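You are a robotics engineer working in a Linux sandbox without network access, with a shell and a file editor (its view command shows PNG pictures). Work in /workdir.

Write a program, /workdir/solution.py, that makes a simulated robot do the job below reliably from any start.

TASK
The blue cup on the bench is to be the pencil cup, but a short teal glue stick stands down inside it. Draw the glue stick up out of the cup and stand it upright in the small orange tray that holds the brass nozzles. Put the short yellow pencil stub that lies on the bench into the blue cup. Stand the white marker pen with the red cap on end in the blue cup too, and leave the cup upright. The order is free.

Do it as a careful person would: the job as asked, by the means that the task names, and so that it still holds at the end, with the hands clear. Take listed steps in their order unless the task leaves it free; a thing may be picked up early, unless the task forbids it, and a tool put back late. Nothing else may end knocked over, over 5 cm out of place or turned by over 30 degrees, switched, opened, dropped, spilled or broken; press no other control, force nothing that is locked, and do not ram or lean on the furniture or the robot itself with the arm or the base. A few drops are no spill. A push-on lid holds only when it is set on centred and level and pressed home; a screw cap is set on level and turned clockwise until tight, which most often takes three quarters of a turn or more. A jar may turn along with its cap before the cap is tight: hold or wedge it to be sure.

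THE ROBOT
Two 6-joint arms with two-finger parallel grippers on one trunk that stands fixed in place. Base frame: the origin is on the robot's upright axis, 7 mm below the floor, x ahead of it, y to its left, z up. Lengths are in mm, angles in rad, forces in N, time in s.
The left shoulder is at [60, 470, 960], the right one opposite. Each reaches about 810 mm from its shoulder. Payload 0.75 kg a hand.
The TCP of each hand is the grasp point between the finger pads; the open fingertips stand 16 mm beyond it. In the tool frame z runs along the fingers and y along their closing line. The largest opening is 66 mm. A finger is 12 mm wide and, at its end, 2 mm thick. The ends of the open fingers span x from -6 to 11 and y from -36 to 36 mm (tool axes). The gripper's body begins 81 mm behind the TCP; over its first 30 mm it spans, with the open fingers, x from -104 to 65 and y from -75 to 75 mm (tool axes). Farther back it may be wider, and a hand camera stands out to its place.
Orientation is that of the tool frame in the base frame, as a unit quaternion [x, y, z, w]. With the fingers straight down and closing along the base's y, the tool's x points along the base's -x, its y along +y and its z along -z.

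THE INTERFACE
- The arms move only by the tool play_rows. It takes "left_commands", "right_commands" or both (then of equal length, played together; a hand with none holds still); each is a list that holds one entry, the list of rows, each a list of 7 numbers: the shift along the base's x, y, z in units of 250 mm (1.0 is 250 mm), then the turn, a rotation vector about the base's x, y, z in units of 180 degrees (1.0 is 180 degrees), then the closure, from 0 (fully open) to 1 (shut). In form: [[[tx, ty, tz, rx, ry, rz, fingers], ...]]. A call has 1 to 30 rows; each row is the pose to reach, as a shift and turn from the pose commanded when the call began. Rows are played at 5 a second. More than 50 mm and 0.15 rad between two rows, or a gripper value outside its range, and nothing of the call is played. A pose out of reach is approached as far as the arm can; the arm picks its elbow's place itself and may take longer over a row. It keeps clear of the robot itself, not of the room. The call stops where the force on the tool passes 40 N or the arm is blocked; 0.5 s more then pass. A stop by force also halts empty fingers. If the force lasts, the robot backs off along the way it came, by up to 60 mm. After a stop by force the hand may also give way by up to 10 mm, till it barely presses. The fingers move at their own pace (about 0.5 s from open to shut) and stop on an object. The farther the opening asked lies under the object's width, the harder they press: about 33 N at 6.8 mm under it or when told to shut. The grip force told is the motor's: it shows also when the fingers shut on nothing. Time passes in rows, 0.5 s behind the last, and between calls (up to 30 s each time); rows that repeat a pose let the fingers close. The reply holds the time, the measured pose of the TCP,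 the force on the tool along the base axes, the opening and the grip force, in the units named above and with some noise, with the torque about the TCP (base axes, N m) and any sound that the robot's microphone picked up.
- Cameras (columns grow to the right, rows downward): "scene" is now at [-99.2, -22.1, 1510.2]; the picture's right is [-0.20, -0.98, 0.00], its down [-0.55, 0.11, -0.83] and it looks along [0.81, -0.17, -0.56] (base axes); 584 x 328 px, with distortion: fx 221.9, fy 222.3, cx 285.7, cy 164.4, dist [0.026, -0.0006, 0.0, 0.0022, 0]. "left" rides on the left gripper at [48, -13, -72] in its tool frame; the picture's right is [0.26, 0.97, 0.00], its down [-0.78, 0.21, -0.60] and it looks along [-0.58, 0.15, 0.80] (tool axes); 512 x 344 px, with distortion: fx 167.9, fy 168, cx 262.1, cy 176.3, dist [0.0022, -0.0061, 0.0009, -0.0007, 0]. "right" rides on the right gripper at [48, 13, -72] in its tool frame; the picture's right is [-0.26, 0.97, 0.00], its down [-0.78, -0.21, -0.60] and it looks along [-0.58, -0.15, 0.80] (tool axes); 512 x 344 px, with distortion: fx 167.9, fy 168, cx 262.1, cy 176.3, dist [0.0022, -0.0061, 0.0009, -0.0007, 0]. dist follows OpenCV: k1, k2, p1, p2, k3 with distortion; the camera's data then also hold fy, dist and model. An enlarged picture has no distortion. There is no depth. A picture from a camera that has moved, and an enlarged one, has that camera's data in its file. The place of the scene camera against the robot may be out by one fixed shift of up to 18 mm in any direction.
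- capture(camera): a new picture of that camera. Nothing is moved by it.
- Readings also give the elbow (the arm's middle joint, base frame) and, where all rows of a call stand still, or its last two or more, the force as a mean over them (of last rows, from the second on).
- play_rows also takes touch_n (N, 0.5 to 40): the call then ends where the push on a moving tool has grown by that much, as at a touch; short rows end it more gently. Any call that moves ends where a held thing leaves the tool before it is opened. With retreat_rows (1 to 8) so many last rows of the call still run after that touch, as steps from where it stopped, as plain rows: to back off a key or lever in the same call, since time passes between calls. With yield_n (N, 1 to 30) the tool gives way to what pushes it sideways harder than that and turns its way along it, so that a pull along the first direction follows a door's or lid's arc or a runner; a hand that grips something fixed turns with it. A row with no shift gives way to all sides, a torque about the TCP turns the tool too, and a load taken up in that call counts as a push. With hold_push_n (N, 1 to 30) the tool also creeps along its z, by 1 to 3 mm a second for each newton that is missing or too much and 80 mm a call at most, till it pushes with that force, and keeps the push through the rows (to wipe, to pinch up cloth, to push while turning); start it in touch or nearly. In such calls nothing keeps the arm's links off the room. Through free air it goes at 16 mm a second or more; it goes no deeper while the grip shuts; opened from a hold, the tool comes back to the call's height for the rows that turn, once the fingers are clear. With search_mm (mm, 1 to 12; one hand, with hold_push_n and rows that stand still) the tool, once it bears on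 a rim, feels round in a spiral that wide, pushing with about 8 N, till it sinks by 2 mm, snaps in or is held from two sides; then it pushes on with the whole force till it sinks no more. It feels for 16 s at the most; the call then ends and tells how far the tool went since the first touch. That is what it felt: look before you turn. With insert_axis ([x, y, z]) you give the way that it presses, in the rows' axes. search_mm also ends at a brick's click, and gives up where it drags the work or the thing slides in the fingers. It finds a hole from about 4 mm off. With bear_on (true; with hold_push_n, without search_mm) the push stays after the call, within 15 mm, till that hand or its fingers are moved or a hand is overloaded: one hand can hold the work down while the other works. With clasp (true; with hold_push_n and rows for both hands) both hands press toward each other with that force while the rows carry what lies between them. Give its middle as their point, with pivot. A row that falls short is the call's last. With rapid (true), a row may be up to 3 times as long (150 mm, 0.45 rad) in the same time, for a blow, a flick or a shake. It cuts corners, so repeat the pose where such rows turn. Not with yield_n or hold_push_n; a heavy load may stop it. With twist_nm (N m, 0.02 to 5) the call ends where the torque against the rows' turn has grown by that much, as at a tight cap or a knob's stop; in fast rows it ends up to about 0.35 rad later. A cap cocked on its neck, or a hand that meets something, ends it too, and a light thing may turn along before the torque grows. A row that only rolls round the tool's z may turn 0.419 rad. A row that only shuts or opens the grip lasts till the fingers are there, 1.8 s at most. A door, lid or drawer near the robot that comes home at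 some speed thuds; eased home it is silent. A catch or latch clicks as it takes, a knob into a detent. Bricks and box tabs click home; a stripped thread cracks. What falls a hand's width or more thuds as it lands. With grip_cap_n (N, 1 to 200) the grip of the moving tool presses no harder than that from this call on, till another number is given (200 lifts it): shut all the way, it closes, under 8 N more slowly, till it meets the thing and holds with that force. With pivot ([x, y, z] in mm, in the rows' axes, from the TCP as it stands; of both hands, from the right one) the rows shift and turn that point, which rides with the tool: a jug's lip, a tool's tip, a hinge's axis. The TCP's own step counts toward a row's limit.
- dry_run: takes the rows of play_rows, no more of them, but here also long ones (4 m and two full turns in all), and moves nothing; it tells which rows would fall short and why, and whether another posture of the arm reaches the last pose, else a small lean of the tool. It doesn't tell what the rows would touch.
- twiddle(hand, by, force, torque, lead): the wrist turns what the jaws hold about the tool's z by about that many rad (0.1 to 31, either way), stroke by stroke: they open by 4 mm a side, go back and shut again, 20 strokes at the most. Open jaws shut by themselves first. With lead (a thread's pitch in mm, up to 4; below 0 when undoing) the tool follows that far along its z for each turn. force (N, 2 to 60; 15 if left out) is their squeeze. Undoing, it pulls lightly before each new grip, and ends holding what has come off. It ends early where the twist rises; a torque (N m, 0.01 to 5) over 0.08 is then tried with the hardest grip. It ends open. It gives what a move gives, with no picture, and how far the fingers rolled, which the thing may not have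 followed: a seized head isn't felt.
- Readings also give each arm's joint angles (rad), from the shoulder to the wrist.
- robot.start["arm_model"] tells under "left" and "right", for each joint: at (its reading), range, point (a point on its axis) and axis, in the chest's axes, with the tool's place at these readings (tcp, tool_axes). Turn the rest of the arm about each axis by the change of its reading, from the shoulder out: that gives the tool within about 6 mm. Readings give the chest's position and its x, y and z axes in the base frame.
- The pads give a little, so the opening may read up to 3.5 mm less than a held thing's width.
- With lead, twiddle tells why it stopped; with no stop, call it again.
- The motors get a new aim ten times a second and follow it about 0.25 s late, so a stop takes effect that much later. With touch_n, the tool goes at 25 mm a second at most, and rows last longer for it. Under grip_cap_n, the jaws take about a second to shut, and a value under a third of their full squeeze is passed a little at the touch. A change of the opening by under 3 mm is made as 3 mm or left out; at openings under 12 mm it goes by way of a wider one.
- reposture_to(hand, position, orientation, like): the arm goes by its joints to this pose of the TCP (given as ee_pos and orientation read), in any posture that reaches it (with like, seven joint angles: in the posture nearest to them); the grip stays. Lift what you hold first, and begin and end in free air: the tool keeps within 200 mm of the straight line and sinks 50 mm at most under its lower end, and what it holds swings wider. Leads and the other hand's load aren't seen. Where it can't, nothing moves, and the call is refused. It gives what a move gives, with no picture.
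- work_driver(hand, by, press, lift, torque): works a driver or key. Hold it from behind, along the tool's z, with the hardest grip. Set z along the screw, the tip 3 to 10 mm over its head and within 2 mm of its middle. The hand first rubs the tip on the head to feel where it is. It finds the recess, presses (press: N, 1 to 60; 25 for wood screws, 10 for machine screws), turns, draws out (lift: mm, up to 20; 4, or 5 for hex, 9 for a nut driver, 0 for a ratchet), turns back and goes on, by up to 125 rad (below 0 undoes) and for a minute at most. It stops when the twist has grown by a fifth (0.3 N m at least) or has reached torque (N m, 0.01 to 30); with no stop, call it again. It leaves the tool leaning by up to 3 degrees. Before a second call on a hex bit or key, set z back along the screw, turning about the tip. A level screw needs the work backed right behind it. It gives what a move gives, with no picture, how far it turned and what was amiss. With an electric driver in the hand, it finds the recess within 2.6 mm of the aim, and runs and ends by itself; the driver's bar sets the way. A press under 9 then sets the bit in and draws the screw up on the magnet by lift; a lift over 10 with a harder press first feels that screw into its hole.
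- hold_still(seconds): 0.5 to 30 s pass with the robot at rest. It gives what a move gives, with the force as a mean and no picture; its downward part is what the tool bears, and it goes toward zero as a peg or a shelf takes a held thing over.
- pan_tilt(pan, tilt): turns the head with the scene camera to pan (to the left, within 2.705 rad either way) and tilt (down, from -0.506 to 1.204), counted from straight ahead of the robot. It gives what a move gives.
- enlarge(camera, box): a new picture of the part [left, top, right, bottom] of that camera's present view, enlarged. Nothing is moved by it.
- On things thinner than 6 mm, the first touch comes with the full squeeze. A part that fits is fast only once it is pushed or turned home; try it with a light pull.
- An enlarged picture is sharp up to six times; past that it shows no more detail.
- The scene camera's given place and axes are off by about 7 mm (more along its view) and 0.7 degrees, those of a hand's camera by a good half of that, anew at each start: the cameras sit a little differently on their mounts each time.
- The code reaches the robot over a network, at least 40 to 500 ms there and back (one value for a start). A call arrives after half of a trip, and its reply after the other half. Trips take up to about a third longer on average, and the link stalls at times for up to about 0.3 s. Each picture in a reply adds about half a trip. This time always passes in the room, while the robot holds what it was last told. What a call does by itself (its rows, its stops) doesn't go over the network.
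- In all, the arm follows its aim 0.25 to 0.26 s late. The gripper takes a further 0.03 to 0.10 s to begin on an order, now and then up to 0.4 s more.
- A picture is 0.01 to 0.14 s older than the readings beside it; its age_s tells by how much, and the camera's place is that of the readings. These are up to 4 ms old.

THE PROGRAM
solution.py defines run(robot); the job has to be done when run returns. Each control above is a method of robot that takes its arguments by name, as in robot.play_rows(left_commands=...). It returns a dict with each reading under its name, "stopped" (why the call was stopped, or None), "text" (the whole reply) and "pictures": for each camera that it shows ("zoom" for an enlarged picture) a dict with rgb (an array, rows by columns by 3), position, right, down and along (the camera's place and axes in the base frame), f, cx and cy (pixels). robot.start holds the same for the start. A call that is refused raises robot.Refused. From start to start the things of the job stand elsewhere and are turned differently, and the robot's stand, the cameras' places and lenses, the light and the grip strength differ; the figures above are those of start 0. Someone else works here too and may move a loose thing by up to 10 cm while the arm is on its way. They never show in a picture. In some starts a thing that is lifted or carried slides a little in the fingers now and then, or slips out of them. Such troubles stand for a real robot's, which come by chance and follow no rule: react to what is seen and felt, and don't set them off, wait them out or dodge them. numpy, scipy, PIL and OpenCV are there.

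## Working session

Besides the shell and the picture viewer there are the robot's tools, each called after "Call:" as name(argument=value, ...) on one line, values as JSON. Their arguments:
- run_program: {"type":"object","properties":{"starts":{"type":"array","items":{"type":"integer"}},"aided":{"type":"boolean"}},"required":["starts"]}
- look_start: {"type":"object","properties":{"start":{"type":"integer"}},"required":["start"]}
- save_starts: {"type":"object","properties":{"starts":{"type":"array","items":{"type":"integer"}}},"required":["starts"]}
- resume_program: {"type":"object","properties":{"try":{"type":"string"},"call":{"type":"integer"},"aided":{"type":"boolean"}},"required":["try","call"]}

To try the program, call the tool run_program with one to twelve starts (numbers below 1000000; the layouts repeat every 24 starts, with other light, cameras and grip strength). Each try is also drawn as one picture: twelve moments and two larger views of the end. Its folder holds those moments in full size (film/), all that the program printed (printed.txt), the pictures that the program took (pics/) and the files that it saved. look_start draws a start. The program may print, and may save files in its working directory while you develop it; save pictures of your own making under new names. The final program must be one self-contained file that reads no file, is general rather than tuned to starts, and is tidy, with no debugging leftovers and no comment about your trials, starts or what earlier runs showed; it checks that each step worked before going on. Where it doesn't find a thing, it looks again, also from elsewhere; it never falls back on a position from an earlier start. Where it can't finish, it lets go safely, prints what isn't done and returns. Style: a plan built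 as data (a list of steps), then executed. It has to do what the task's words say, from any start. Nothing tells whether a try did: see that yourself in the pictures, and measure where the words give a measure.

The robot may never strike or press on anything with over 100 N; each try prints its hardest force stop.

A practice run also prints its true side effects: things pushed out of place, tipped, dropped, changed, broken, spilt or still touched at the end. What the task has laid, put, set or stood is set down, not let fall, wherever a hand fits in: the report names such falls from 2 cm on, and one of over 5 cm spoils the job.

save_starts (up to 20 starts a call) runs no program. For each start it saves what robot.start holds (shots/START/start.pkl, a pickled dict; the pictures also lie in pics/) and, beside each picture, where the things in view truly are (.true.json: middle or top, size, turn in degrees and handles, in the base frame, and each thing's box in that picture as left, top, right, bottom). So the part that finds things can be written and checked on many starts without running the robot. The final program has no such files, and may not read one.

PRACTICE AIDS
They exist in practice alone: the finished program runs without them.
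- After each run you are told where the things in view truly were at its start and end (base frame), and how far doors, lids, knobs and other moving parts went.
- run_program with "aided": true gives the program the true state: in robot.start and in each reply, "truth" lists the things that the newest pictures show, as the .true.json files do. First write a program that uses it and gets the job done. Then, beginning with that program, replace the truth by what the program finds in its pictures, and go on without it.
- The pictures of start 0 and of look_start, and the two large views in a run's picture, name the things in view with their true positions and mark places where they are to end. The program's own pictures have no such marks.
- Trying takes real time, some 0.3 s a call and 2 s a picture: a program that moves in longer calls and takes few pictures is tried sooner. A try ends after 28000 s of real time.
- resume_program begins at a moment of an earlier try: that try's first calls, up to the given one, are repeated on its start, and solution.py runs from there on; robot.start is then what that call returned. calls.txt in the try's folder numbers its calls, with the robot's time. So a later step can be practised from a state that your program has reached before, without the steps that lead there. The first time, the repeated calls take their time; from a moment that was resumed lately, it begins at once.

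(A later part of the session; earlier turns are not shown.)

```bash
cd /workdir && ls -la . parts dev runs && cat parts/a_geometry.py parts/b_things.py
```

```text
.:
total 52
drwxr-xr-x  8 agent agent 4096 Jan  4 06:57 .
drwxr-xr-x 22 root  root  4096 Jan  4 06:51 ..
drwxr-xr-x  2 agent agent 4096 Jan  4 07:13 dev
drwxr-xr-x  2 agent agent 4096 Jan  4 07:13 parts
drwxr-xr-x  2 agent agent 4096 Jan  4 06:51 pics
drwxr-xr-x  8 agent agent 4096 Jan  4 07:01 runs
-rw-r--r--  1 agent agent  324 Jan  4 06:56 sheet.py
drwxr-xr-x 26 agent agent 4096 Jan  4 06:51 shots
-rw-r--r--  1 agent agent 7270 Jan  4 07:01 solution.py
drwxr-xr-x  3 agent agent 4096 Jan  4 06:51 start0
-rw-r--r--  1 agent agent  660 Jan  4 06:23 tab.py

dev:
total 3244
drwxr-xr-x 2 agent agent    4096 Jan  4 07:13 .
drwxr-xr-x 8 agent agent    4096 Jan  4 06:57 ..
-rw-r--r-- 1 agent agent    1523 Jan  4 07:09 band.py
-rw-r--r-- 1 agent agent    1655 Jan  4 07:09 band2.py
-rw-r--r-- 1 agent agent 1540057 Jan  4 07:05 cal1.pkl
-rw-r--r-- 1 agent agent    2848 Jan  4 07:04 cal1.py
-rw-r--r-- 1 agent agent    2494 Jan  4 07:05 cal2.py
-rw-r--r-- 1 agent agent 1708051 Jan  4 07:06 cal3.pkl
-rw-r--r-- 1 agent agent    4127 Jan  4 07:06 cal3.py
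-rw-r--r-- 1 agent agent    3188 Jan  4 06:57 calib_run.py
-rw-r--r-- 1 agent agent    2817 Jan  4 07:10 fing.py
-rw-r--r-- 1 agent agent    1574 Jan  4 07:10 fing2.py
-rw-r--r-- 1 agent agent    2094 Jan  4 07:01 head.py
-rw-r--r-- 1 agent agent    2814 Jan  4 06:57 kin.py
-rw-r--r-- 1 agent agent     939 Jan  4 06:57 logwrap.py
-rw-r--r-- 1 agent agent    3517 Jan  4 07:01 shape_run.py
-rw-r--r-- 1 agent agent    1542 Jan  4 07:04 util.py
-rw-r--r-- 1 agent agent    3793 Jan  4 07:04 vis0.py

parts:
total 56
drwxr-xr-x 2 agent agent  4096 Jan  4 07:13 .
drwxr-xr-x 8 agent agent  4096 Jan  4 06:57 ..
-rw-r--r-- 1 agent agent  4515 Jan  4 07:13 a_geometry.py
-rw-r--r-- 1 agent agent  4307 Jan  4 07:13 b_things.py
-rw-r--r-- 1 agent agent  7622 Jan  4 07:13 c_vision.py
-rw-r--r-- 1 agent agent 14339 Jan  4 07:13 d_world.py
-rw-r--r-- 1 agent agent  7474 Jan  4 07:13 e_arm.py

runs:
total 32
drwxr-xr-x 8 agent agent 4096 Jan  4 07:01 .
drwxr-xr-x 8 agent agent 4096 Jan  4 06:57 ..
drwxr-xr-x 4 agent agent 4096 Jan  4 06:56 003_start0
drwxr-xr-x 4 agent agent 4096 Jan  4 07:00 004_start0
drwxr-xr-x 4 agent agent 4096 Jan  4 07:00 004_start12
drwxr-xr-x 4 agent agent 4096 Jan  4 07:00 004_start23
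drwxr-xr-x 4 agent agent 4096 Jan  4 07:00 004_start3
drwxr-xr-x 4 agent agent 4096 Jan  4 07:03 005_start0
"""Move the glue stick from the blue cup to the orange tray, then put the pencil stub and the marker into the cup.

One Kalman filter holds the places of the things together with the errors of the cameras and arms. Each picture
updates it by fitting the known outlines of the things and of the fingertips. Lengths are in mm, angles in rad.
"""
from dataclasses import dataclass
from itertools import product
from typing import Callable

import cv2
import numpy as np
from scipy.spatial.transform import Rotation

SIDES = ("left", "right")
UP = np.array([0.0, 0.0, 1.0])


class Trouble(Exception):
    """A step did not go as it should."""


# ---------------------------------------------------------------------------------------------------- geometry

def norm(v):
    return np.linalg.norm(v, axis=-1)


def unit(v):
    return v / norm(v)[..., None]


def turn(rotvec):
    return Rotation.from_rotvec(rotvec).as_matrix()


def turn_y(angle):
    return turn(np.multiply.outer(angle, [0.0, 1.0, 0.0]))


def turn_z(angle):
    return turn(np.multiply.outer(angle, UP))


def rotvec_of(axes):
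    return Rotation.from_matrix(axes).as_rotvec()


def swing(a, b):
    """The shortest turn that takes the unit vector a to the unit vector b."""
    axis = np.cross(a, b)
    return turn(axis * np.arctan2(norm(axis), a @ b) / max(norm(axis), 1e-9))


def frame(axes=np.eye(3), origin=(0.0, 0.0, 0.0)):
    """One or many 4 x 4 poses."""
    axes, origin = np.asarray(axes), np.asarray(origin)
    pose = np.zeros(np.broadcast_shapes(axes.shape[:-2], origin.shape[:-1]) + (4, 4))
    pose[..., :3, :3], pose[..., :3, 3], pose[..., 3, 3] = axes, origin, 1.0
    return pose


def shift(by):
    return frame(origin=by)


def twist(six):
    return frame(turn(six[3:]), six[:3])


def inv(pose):
    return np.linalg.inv(pose)


def apply(pose, points):
    """Points (n x 3) carried by one or many poses."""
    return points @ np.swapaxes(pose[..., :3, :3], -1, -2) + pose[..., None, :3, 3]


def between(start, end, shares):
    """Poses on the straight way from one pose to another."""
    rotvec = rotvec_of(end[:3, :3] @ start[:3, :3].T)
    return frame(turn(np.outer(shares, rotvec)) @ start[:3, :3],
                 start[:3, 3] + np.outer(shares, end[:3, 3] - start[:3, 3]))


def tilt_of(pose):
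    """The angle between a pose's z axis and straight up."""
    return np.arccos(np.clip(pose[2, 2], -1, 1))


class Chain:
    """Kinematics of one arm. Its joints: waist, shoulder, elbow, forearm roll, wrist pitch, wrist roll."""

    def __init__(self, start, side):
        model = start["arm_model"][side]
        points = np.array(model["point"])
        upper = points[3] - points[1]
        self.sign = np.sign(model["axis"][0][2])
        self.range = np.array(model["range"])[[0, 1, 3, 4, 5, 6]]
        self.shoulder = points[1] + start["chest position"]
        self.upper, self.fore, self.hand = norm(upper), norm(points[5] - points[3]), norm(model["tcp"] - points[5])
        self.crook = np.arctan2(upper @ turn_z(self.sign * model["at"][0])[:, 0], upper[2]) - model["at"][1]

    def elbow(self, q):
        return self.shoulder + self.upper * (turn_z(self.sign * q[..., 0]) @ turn_y(q[..., 1] + self.crook))[..., 2]

    def forward(self, q):
        fore = turn_z(self.sign * q[..., 0]) @ turn_y(q[..., 1] + q[..., 2])
        tool = fore @ turn_z(self.sign * q[..., 3]) @ turn_y(q[..., 4]) @ turn_z(self.sign * q[..., 5])
        return frame(tool, self.elbow(q) + self.fore * fore[..., 2] + self.hand * tool[..., 2])

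    def inverse(self, pose):
        """Joint angles with the elbow up. A pose out of reach gives a straight elbow."""
        wrist = pose[..., :3, 3] - self.hand * pose[..., :3, 2] - self.shoulder
        span = norm(wrist)
        bearing = np.arctan2(wrist[..., 1], wrist[..., 0])
        bend = np.arccos(np.clip((span ** 2 - self.upper ** 2 - self.fore ** 2) / (2 * self.upper * self.fore), -1, 1))
        lean = (np.arccos(wrist[..., 2] / span)
                - np.arctan2(self.fore * np.sin(bend), self.upper + self.fore * np.cos(bend)))
        rest = np.swapaxes(turn_z(bearing) @ turn_y(lean + bend), -1, -2) @ pose[..., :3, :3]
        return np.stack([self.sign * bearing, lean - self.crook, bend + self.crook,
                         self.sign * np.arctan2(rest[..., 1, 2], rest[..., 0, 2]),
                         np.arccos(np.clip(rest[..., 2, 2], -1, 1)),
                         self.sign * np.arctan2(rest[..., 2, 1], -rest[..., 2, 0])], axis=-1)


# ------------------------------------------------------------------------------------------------------ shapes

def lathe(profile, sides=36):
    """Corners of a round body from its (radius, height) pairs."""
    angles = np.arange(sides) * 2 * np.pi / sides
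    return np.array([[r * np.cos(a), r * np.sin(a), z] for r, z in profile for a in angles])


def slab(half_x, half_y, corner, levels, steps=5):
    """Corners of a box with rounded upright edges from its (inset, height) pairs."""
    return np.array([[sx * (half_x - corner + (corner - inset) * np.cos(a)),
                      sy * (half_y - corner + (corner - inset) * np.sin(a)), z]
                     for (inset, z), sx, sy, a in product(levels, (-1, 1), (-1, 1), np.linspace(0, np.pi / 2, steps))])


def block(xs, ys, zs):
    """Corners and the middles of the edges and faces of a box."""
    return np.array(list(product(*(np.linspace(*span, 3) for span in (xs, ys, zs)))))


def outside(*gaps):
    """Signed distance to a box, from the signed gaps along its axes."""
    gaps = np.stack(gaps, axis=-1)
    return norm(np.maximum(gaps, 0)) + np.minimum(gaps.max(axis=-1), 0)


@dataclass(eq=False)
class Thing:
    """A thing in its own frame: the origin is in the middle of its foot and z runs along its length."""
    name: str
    hull: np.ndarray
    bands: tuple    # (height up to which it holds, colour), from the foot on

    def __post_init__(self):
        self.half_x, self.half_y, self.length = self.hull.max(axis=0)

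    def colours(self, heights):
        tops, names = zip(*self.bands)
        return np.array([COLOURS.index(name) for name in names])[np.searchsorted(tops[:-1], heights)]


class Rod(Thing):
    def distance(self, p):
        return outside(norm(p[..., :2]) - self.half_y, np.abs(p[..., 2] - self.length / 2) - self.length / 2)


class Cup(Thing):
    floor = 9.0

    def inner_radius(self, height):
        return 30.5 + 5.0 * np.clip(height / self.length, 0, 1)

    def room(self, p):
        """How far points lie inside the wall, seen from above."""
        return self.inner_radius(p[..., 2]) - norm(p[..., :2])

    def distance(self, p):
        return outside(np.abs(self.room(p) + 1.4) - 1.4, p[..., 2] - self.length)


class Tray(Thing):
    floor = 3.0

    def room(self, p):
        """How far points lie inside the wall, seen from above."""
        return -outside(np.abs(p[..., 0]) - 45.5, np.abs(p[..., 1]) - 35.5)

    def distance(self, p):
        return outside(np.abs(self.room(p) + 2.2) - 2.2, p[..., 2] - self.length)


COLOURS = ("blue", "orange", "yellow", "red", "white", "black", "brass")
CUP = Cup("cup", lathe([(33.2, 0), (38.2, 74.2), (37.6, 75)], 48), ((75, "blue"),))
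TRAY = Tray("tray", slab(50, 39.8, 6, [(3, 0), (2, 1), (0, 24.5), (0.5, 25)]), ((25, "orange"),))
GLUE = Rod("glue stick", lathe([(11.5, 0), (12.3, 1), (12.3, 90), (11.3, 93.5), (9, 96), (5, 97)]),
           ((12, "blue"), (52, "white"), (97, "blue")))
PENCIL = Rod("pencil stub", slab(3.3, 6.5, 1.5, [(0, 0), (0, 62)], 2), ((62, "yellow"),))
MARKER = Rod("marker pen", lathe([(7.4, 0), (8.3, 1), (9, 130.5), (6.5, 135)], 24),
             ((8, "red"), (86, "white"), (135, "red")))

FULL_OPENING = 66.0
TIP = np.array([3.9, 0.0, 16.0])    # the middle between the fingertips, in the tool frame


def finger_wedge(sign, opening):
    """Corners of the last 41 mm of a finger, in the tool frame."""
    sections = [(5.05, -0.2, 16), (5.05, 0.6, 16), (19.0, 3.6, -25), (13.75, 17.6, -25)]
    return np.array([[TIP[0] + way * half, sign * (opening / 2 + y), z] for half, y, z in sections for way in (-1, 1)])


def hand_parts(side, opening):
    """Points on the convex parts of a hand, in the tool frame."""
    camera_side = -1 if side == "left" else 1
    parts = [block((-27, 33), (-75, 75), (-81, -108)), block((-35, 35), (-35, 35), (-108, -230)),
             block((-110, -30), (-24, 24), (-98, -160)),
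             block((40, 65), (camera_side, 27 * camera_side), (-68, -95))]
    for sign in (-1, 1):
        wedge = finger_wedge(sign, opening)
        parts.append(np.concatenate([wedge[:4] + share * (wedge[4:] - wedge[:4]) for share in np.linspace(0, 1.4, 10)]))
        parts.append(block((-23, 31), (sign * (opening / 2 + 4), sign * (opening / 2 + 26)), (-38, -81)))
    return parts
```

```bash
cd /workdir && cat parts/c_vision.py parts/d_world.py
```

```text
# ---------------------------------------------------------------------------------------------------- pictures

def sample(image, pixels):
    """An image's values at an n x m grid of pixel places."""
    pixels = pixels.astype(np.float32)
    return cv2.remap(image, pixels[..., 0], pixels[..., 1], cv2.INTER_LINEAR, borderMode=cv2.BORDER_REPLICATE)


def ramp(value, zero, one):
    return np.clip((value - zero) / (one - zero), 0, 1)


@dataclass
class Outline:
    """Points along the silhouette of a body."""
    points: np.ndarray     # in the body's frame
    pixels: np.ndarray
    normals: np.ndarray    # outward, in the picture
    scales: np.ndarray     # pixels a millimetre
    colours: np.ndarray    # what lies inside, as indices of COLOURS

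    def __len__(self):
        return len(self.points)

    def only(self, keep):
        return Outline(self.points[keep], self.pixels[keep], self.normals[keep], self.scales[keep], self.colours[keep])


class Lens:
    """The pinhole model of a picture."""

    def __init__(self, picture):
        self.focal = np.array([picture["f"], picture.get("fy", picture["f"])])
        self.centre = np.array([picture["cx"], picture["cy"]]) - 0.5
        self.size = np.array(picture["rgb"].shape[1::-1])
        axes = np.array([picture["right"], picture["down"], picture["along"]]).T
        self.told_pose = frame(Rotation.from_matrix(axes).as_matrix(), picture["position"])

    def project(self, points):
        return points[..., :2] / np.maximum(points[..., 2:], 1.0) * self.focal + self.centre

    def ray(self, pixel):
        return np.append((pixel - self.centre) / self.focal, 1.0)

    def contains(self, pixels):
        return ((pixels > 4) & (pixels < self.size - 5)).all(axis=-1)

    def cover(self, bodies, margin):
        """A mask of the convex bodies, given by their points in the camera's frame."""
        mask = np.zeros(self.size[::-1], np.uint8)
        for points in bodies:
            points = points[points[:, 2] > 12]
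            if len(points) > 2:
                corners = cv2.convexHull(np.clip(self.project(points), -2e4, 2e4).astype(np.int32))
                cv2.fillConvexPoly(mask, corners, 1)
                cv2.polylines(mask, [corners], True, 1, int(2 * margin) + 1)
        return mask

    def outline(self, pose, thing, count=60):
        """The silhouette of a convex thing whose pose in the camera's frame is given."""
        pixels = self.project(apply(pose, thing.hull))
        first = cv2.convexHull(pixels.astype(np.float32), returnPoints=False)[:, 0]
        second = np.roll(first, -1)
        sides = pixels[second] - pixels[first]
        ends = np.cumsum(norm(sides))
        marks = (np.arange(count) + 0.5) * ends[-1] / count
        side = np.searchsorted(ends, marks)
        back = ((ends[side] - marks) / norm(sides[side]))[:, None]
        points = thing.hull[first[side]] * back + thing.hull[second[side]] * (1 - back)
        seen = apply(pose, points)
        line = Outline(points, self.project(seen), unit(sides[side, ::-1] * [1, -1]),
                       self.focal[0] / np.maximum(seen[:, 2], 1.0), thing.colours(points[:, 2]))
        return line.only(self.contains(line.pixels) & (seen[:, 2] > 25))


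class View(Lens):
    """A picture without distortion. Its colours are judged against the bench's wood, which takes the light out."""

    def __init__(self, camera, picture):
        super().__init__(picture)
        self.camera = camera
        self.rgb = np.ascontiguousarray(picture["rgb"], np.uint8)
        if picture.get("dist") is not None:
            matrix = np.array([[self.focal[0], 0, self.centre[0]], [0, self.focal[1], self.centre[1]], [0, 0, 1]])
            self.rgb = cv2.undistort(self.rgb, matrix, np.array(picture["dist"], float))
        self.robot = self.contrast = self.likeness = None

    def develop(self, robot, things):
        """Work out the colour maps, given masks of where the robot and the known things are."""
        image = cv2.GaussianBlur(self.rgb.astype(np.float32), (0, 0), 0.9)
        hue, saturation, value = cv2.split(cv2.cvtColor(image, cv2.COLOR_RGB2HSV))
        wooden = (hue > 15) & (hue < 65) & (saturation > 0.2) & (saturation < 0.7) & (value > 45) & (value < 250)
        wooden &= (robot | things) == 0
        if wooden.sum() < 300:
            wooden = value >= np.median(value)
        wood = np.median(image[wooden & (value >= np.median(value[wooden]))], axis=0)
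        relative = np.log((image + 5) / (wood + 5))
        light = relative[..., 1]
        warm, cool = relative[..., 0] - light, relative[..., 2] - light
        maps = dict(blue=ramp(warm, -0.28, -0.48) * ramp(cool, 0.05, 0.2),
                    orange=ramp(warm, 0.2, 0.36) * ramp(cool, 0.55, 0.35),
                    yellow=ramp(cool + warm, -0.12, -0.36) * ramp(warm, 0.12, 0.02),
                    red=ramp(warm, 0.25, 0.5) * ramp(cool, -0.25, 0.0),
                    white=ramp(cool - warm, 0.14, 0.34) * ramp(warm, -0.75, -0.55) * ramp(light, -1.3, -0.8),
                    black=ramp(light, -0.5, -1.0),
                    brass=ramp(warm, 0.36, 0.22))
        self.robot = robot
        self.likeness = [maps[name].astype(np.float32) for name in COLOURS]
        self.contrast = (image - 0.75 * (image @ unit(wood))[..., None] * unit(wood)) * (200 / norm(wood))

    def map(self, colour):
        return self.likeness[COLOURS.index(colour)]

    def open_at(self, pixels):
        return self.contains(pixels) & (sample(self.robot, pixels[:, None])[:, 0] == 0)

    def like(self, line, pixels):
        """How well an n x m grid of pixels has the colours of an outline's n points."""
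        values = np.zeros(pixels.shape[:2], np.float32)
        for colour in np.unique(line.colours):
            rows = line.colours == colour
            values[rows] = sample(self.likeness[colour], pixels[rows])
        return values

    def best_slide(self, line, reach):
        """The slide within reach that best puts an outline round its colours, and its score up to 1."""
        depth = np.maximum(2.5 * line.scales, 1.2)[:, None]
        steps = int(min(reach / np.median(depth) * 1.5, 14))
        slides = np.array(list(product(range(-steps, steps + 1), repeat=2))) * reach / max(steps, 1)
        inner, outer = (self.like(line, (line.pixels + way * depth * line.normals)[:, None] + slides) for way in (-1, 1))
        scores = (inner - outer).mean(axis=0)
        best = np.argmax(scores - 0.08 * (norm(slides) / max(reach, 1)) ** 2)
        return slides[best], scores[best]

    def edges(self, line, reach):
        """Where an outline's colours end along its normals: the pixels, and which of them were found."""
        offsets = np.arange(-np.ceil(reach) - 3, np.ceil(reach) + 3.25, 0.5)
        grid = line.pixels[:, None] + offsets[:, None] * line.normals[:, None]
        contrast, like = sample(self.contrast, grid), self.like(line, grid)
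        offsets = offsets[6:-6]
        step = norm(contrast[:, 8:-4] - contrast[:, 4:-8])
        ending = np.maximum(like[:, :-12], like[:, 3:-9]) - like[:, 12:]
        score = (step * ramp(ending, 0.1, 0.7) * np.exp(-0.5 * (offsets / reach) ** 2))[:, 1:-1]
        score *= (step[:, 1:-1] >= step[:, :-2]) & (step[:, 1:-1] > step[:, 2:])
        rows, peak = np.arange(len(line)), score.argmax(axis=1) + 1
        before, top, after = (step[rows, peak + k] for k in (-1, 0, 1))
        offset = offsets[peak] + np.clip(0.25 * (before - after) / np.minimum(before - 2 * top + after, -1e-6), -1, 1)
        return line.pixels + offset[:, None] * line.normals, score.max(axis=1) > 2.0


# --------------------------------------------------------------------------------------------- what is believed

SCENE_ERROR = (12, 12, 14, 0.01, 0.01, 0.008)
MOUNT_ERROR = (2.3, 2.3, 5, 0.004, 0.004, 0.004)
JOINT_ERROR = (0.02, 0.01, 0.012, 0.05, 0.04, 0.045)
ROOT_ERROR = (5, 4, 4)
FLEX_ERROR = np.array([1.8, 1.8, 1.8, 0.006, 0.006, 0.006])    # the part that changes with the posture
RESTING = np.array([15, 15, 0.2, 0.003, 0.003, 0.2])
CREEP = np.array([0.5, 0.5, 0, 0, 0, 0.006])
GRIPPED = np.array([3, 0.8, 3, 0.025, 0.08, 0.025])
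SLIDING = np.array([3, 0.3, 3, 0.012, 0.06, 0.012])


class Belief:
    """A Gaussian over named blocks of small corrections."""

    def __init__(self):
        self.slots, self.mean, self.cov = {}, np.zeros(0), np.zeros((0, 0))

    def reset(self, name, spread):
        if name not in self.slots:
            self.slots[name] = len(self.mean) + np.arange(len(spread))
            self.mean, self.cov = np.pad(self.mean, (0, len(spread))), np.pad(self.cov, (0, len(spread)))
        self.loosen(name, spread, keep=0.0)

    def loosen(self, name, spread, keep=1.0):
        slot = self.slots[name]
        self.mean[slot] *= keep
        self.cov[slot] *= keep
        self.cov[:, slot] *= keep
        self.cov[slot, slot] += np.square(spread)

    def of(self, name, mean=None):
        return (self.mean if mean is None else mean)[self.slots[name]]


@dataclass
class Berth:
    """Where a thing is: pose = parent @ shift(anchor) @ correction @ rest."""
    parent: str    # "bench", or the side of the hand that holds it
    anchor: np.ndarray
    rest: np.ndarray


@dataclass
class Fit:
    mean: np.ndarray
    cov: np.ndarray
    strain: float    # how unlikely the change is, as a squared Mahalanobis distance
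    shown: dict      # for each thing, the share of its outline that should show
    matched: dict    # ... and the share of that which was found

    def confirms(self, thing):
        return self.shown.get(thing, 0) > 0.15 and self.matched[thing] > 0.45

    def refutes(self, thing):
        return self.shown.get(thing, 0) > 0.25 and self.matched[thing] < 0.3

    def merit(self):
        return sum(self.shown[thing] * self.matched[thing] for thing in self.shown) - self.strain / 100


class World:
    """The believed places of the bench, the things, the hands and the cameras."""

    def __init__(self, start):
        self.chains = {side: Chain(start, side) for side in SIDES}
        self.joints, self.openings, self.berths = {}, {}, {}
        self.read(start)
        self.joints_at_look = dict(self.joints)
        self.mounts = {side: inv(self.chains[side].forward(self.joints[side])) @ Lens(start["pictures"][side]).told_pose
                       for side in SIDES}
        self.level = 0.0
        self.belief = Belief()
        self.belief.reset("scene", SCENE_ERROR)
        self.belief.reset("bench", [30])
        for side in SIDES:
            for name, spread in dict(mount=MOUNT_ERROR, joints=JOINT_ERROR, root=ROOT_ERROR, flex=FLEX_ERROR).items():
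                self.belief.reset((side, name), spread)

    def read(self, reply):
        for side in SIDES:
            pose = frame(Rotation.from_quat(reply[side + "_orientation"]).as_matrix(), reply[side + "_ee_pos"])
            self.joints[side] = self.chains[side].inverse(pose)
            self.openings[side] = reply[side + "_grip_width"]

    def bench(self, mean=None):
        return self.level + self.belief.of("bench", mean)[0]

    def tool(self, side, joints=None, mean=None):
        """Where the tool truly is when the joints read so."""
        root, offsets, flex = (self.belief.of((side, name), mean) for name in ("root", "joints", "flex"))
        joints = self.joints[side] if joints is None else joints
        return shift(root) @ self.chains[side].forward(joints + offsets) @ twist(flex)

    def joints_for(self, side, pose):
        """What the joints have to read for the tool to be truly there."""
        root, offsets, flex = (self.belief.of((side, name)) for name in ("root", "joints", "flex"))
        return self.chains[side].inverse(shift(-root) @ pose @ inv(twist(flex))) - offsets

    def eye(self, camera, lens, mean=None):
        if camera == "scene":
            return lens.told_pose @ twist(self.belief.of("scene", mean))
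        return self.tool(camera, mean=mean) @ self.mounts[camera] @ twist(self.belief.of((camera, "mount"), mean))

    def parent_pose(self, parent, mean=None):
        return shift(self.bench(mean) * UP) if parent == "bench" else self.tool(parent, mean=mean)

    def put(self, thing, pose, spread=RESTING, parent="bench", pivot=0.0):
        """Believe a thing to be at a pose, and its turn to be unsure about the point at the height pivot."""
        local = inv(self.parent_pose(parent)) @ pose
        anchor = local[:3, 3] + pivot * local[:3, 2]
        self.berths[thing] = Berth(parent, anchor, shift(-anchor) @ local)
        self.belief.reset(thing.name, spread)

    def forget(self, thing):
        self.berths.pop(thing, None)

    def pose(self, thing, mean=None):
        berth = self.berths[thing]
        correction = twist(self.belief.of(thing.name, mean))
        return self.parent_pose(berth.parent, mean) @ shift(berth.anchor) @ correction @ berth.rest

    def held_by(self, side):
        return next((thing for thing, berth in self.berths.items() if berth.parent == side), None)

    def distance(self, points, but=()):
        """How far points are from the nearest known thing."""
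        flat = points.reshape(-1, 3)
        gaps = [thing.distance(apply(inv(self.pose(thing)), flat)) for thing in self.berths if thing not in but]
        return np.min(gaps + [np.full(len(flat), 1e3)], axis=0).reshape(points.shape[:-1])

    def robot_parts(self, side):
        """The convex parts of a hand and its forearm, in the base frame."""
        tool, chain = self.tool(side), self.chains[side]
        cube = block(*[(-33, 33)] * 3)
        forearm = np.concatenate([cube + chain.elbow(self.joints[side]), cube + tool[:3, 3] - chain.hand * tool[:3, 2]])
        return [forearm] + [apply(tool, part) for part in hand_parts(side, self.openings[side])]

    def view(self, camera, picture):
        """Make a picture ready for use, and allow for what may have changed since the last one."""
        view = View(camera, picture)
        if camera in SIDES:
            self.joints[camera] = self.chains[camera].inverse(view.told_pose @ inv(self.mounts[camera]))
        for side in SIDES:
            moved = norm(self.joints[side] - self.joints_at_look[side])
            if moved > 0.008:
                keep = 0.96 * np.exp(-moved)
                self.belief.loosen((side, "flex"), FLEX_ERROR * np.sqrt(1 - keep ** 2), keep)
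                self.joints_at_look[side] = self.joints[side]
                for thing, berth in self.berths.items():
                    self.belief.loosen(thing.name, SLIDING if berth.parent == side else CREEP)
        to_camera = inv(self.eye(camera, view))
        parts = [part for side in SIDES for part in self.robot_parts(side)[-4 * (side == camera):]]
        margin = view.focal[0] * (0.007 if camera == "scene" else 0.025)
        view.develop(view.cover([apply(to_camera, part) for part in parts], margin),
                     view.cover([apply(to_camera @ self.pose(thing), thing.hull) for thing in self.berths], margin))
        return view

    def in_sight(self, view, points, but=(), mean=None):
        """Which points (base frame) the picture shows, past the robot and the things."""
        eye = self.eye(view.camera, view, mean)
        local = apply(inv(eye), points)
        rays = points[:, None] + unit(eye[:3, 3] - points)[:, None] * np.arange(4, 170, 3.0)[:, None]
        ahead = norm(rays - points[:, None]) < norm(local)[:, None]
        blocked = ((self.distance(rays, but) < 1.5) & ahead).any(axis=1)
        return view.open_at(view.project(local)) & (local[:, 2] > 25) & ~blocked

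    def fit(self, view, things):
        """The belief that best explains the outlines of these things in a picture. Nothing is changed by it."""
        tracks = [ThingTrack(self, view, thing) for thing in things]
        if view.camera in SIDES and self.held_by(view.camera) is None:
            tracks += [FingerTrack(self, view, sign) for sign in (-1, 1)]
        tracks = [track for track in tracks if track.begin()]
        prior, mean = inv(self.belief.cov), self.belief.mean.copy()
        information = prior
        for looseness in (5.0, 3.5, 2.2, 1.5, 1.0, 1.0):
            information, pull = prior.copy(), prior @ (self.belief.mean - mean)
            for track in tracks:
                slopes, misses, weights = track.measure(mean, looseness)
                information[np.ix_(track.slot, track.slot)] += slopes.T @ (slopes * weights[:, None])
                pull[track.slot] += slopes.T @ (misses * weights)
            mean = mean + np.linalg.solve(information, pull)
        change, cov = mean - self.belief.mean, inv(information)
        return Fit(mean, (cov + cov.T) / 2, change @ prior @ change,
                   {track.thing: track.shown for track in tracks}, {track.thing: track.matched for track in tracks})

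    def accept(self, fit):
        self.belief.mean, self.belief.cov = fit.mean, fit.cov

    def observe(self, view):
        """Learn from a picture. Things that aren't where they should be are left out of it."""
        things = list(self.berths)
        first = fit = self.fit(view, things)
        things = [thing for thing in things if thing in fit.shown]
        while things and (fit.strain > 45 or any(fit.matched[thing] < 0.4 for thing in things)):
            trials = [(self.fit(view, [other for other in things if other is not thing]), thing) for thing in things]
            fit, odd = max(trials, key=lambda trial: trial[0].merit())
            things.remove(odd)
        self.accept(fit)
        for thing in first.shown:
            if thing not in fit.shown:
                fit.shown[thing], fit.matched[thing] = first.shown[thing], 0.0
        return fit


class Track:
    """One outline that is being fitted in one picture."""
    COUNT = 60

    def __init__(self, world, view, thing, blocks):
        self.world, self.view, self.thing = world, view, thing
        self.slot = np.unique(np.concatenate([world.belief.slots[name] for name in blocks]))
        self.rates, self.slide = None, np.zeros(2)
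        self.shown = self.matched = 0.0

    def pose(self, mean):
        """The thing's pose in the camera's frame."""
        raise NotImplementedError

    def outline(self, mean):
        """The part of its outline that should show."""
        raise NotImplementedError

    def believable(self, line, hits):
        return self.view.open_at(hits)

    def slopes(self, line, mean):
        """How the outline's points move along their normals with each unknown."""
        points = apply(self.pose(mean), line.points)
        moves = (self.view.project(points + 1e-4 * apply(self.rates, line.points)) - self.view.project(points)) * 1e4
        return (moves * line.normals).sum(axis=-1).T

    def begin(self):
        """Find roughly where the outline lies; False if too little of it is in view."""
        mean, cov = self.world.belief.mean, self.world.belief.cov[np.ix_(self.slot, self.slot)]
        line = self.outline(mean)
        if len(line) < 6 or np.median(line.scales) * self.thing.half_y < 2.5:
            return False
        self.rates = (np.array([self.pose(mean + nudge) for nudge in 1e-5 * np.eye(len(mean))[self.slot]])
                      - self.pose(mean)) * 1e5
        slopes = self.slopes(line, mean)
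        spread = np.sqrt(np.einsum("ij,jk,ik->i", slopes, cov, slopes).max())
        self.slide = self.view.best_slide(line, 3 * spread)[0]
        return True

    def measure(self, mean, looseness):
        """Slopes, misses and weights of the edges that are found near the outline."""
        line = self.outline(mean)
        self.shown, self.matched = len(line) / self.COUNT, 0.0
        if not len(line):
            return np.zeros((0, len(self.slot))), np.zeros(0), np.zeros(0)
        noise = 0.45 + 0.35 * line.scales
        expected, line.pixels = line.pixels, line.pixels + self.slide
        hits, found = self.view.edges(line, 1 + 2.2 * looseness * np.median(noise))
        found &= self.believable(line, hits)
        oddness = ((hits - line.pixels) * line.normals).sum(axis=1) / (noise * looseness)
        self.slide = np.zeros(2)
        self.matched = np.mean(found & (np.abs(oddness) < 2))
        weights = 0.2 * found / noise ** 2 / (1 + oddness ** 2)
        return self.slopes(line, mean), ((hits - expected) * line.normals).sum(axis=1), weights


class ThingTrack(Track):
    def __init__(self, world, view, thing):
        blocks = [thing.name]
        for owner in (view.camera, world.berths[thing].parent):
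            blocks += [(owner, name) for name in ("mount", "joints", "root", "flex")] if owner in SIDES else [owner]
        super().__init__(world, view, thing, blocks)

    def pose(self, mean):
        return inv(self.world.eye(self.view.camera, self.view, mean)) @ self.world.pose(self.thing, mean)

    def outline(self, mean):
        line = self.view.outline(self.pose(mean), self.thing, self.COUNT)
        if not len(line):
            return line
        points = apply(self.world.pose(self.thing, mean), line.points)
        return line.only(self.world.in_sight(self.view, points, [self.thing], mean))


class FingerTrack(Track):
    """A fingertip in its own hand's picture: it tells how the camera sits on its mount."""
    COUNT = 120

    def __init__(self, world, view, sign):
        finger = Thing("finger", finger_wedge(sign, world.openings[view.camera]), ((16, "black"),))
        finger.half_y = 10.0
        super().__init__(world, view, finger, [(view.camera, "mount")])

    def pose(self, mean):
        side = self.view.camera
        return inv(self.world.mounts[side] @ twist(self.world.belief.of((side, "mount"), mean)))

    def outline(self, mean):
        line = self.view.outline(self.pose(mean), self.thing, self.COUNT)
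        return line.only(line.points[:, 2] > -12)

    def believable(self, line, hits):
        return self.view.like(line, (hits + 4 * line.normals)[:, None])[:, 0] < 0.1
```

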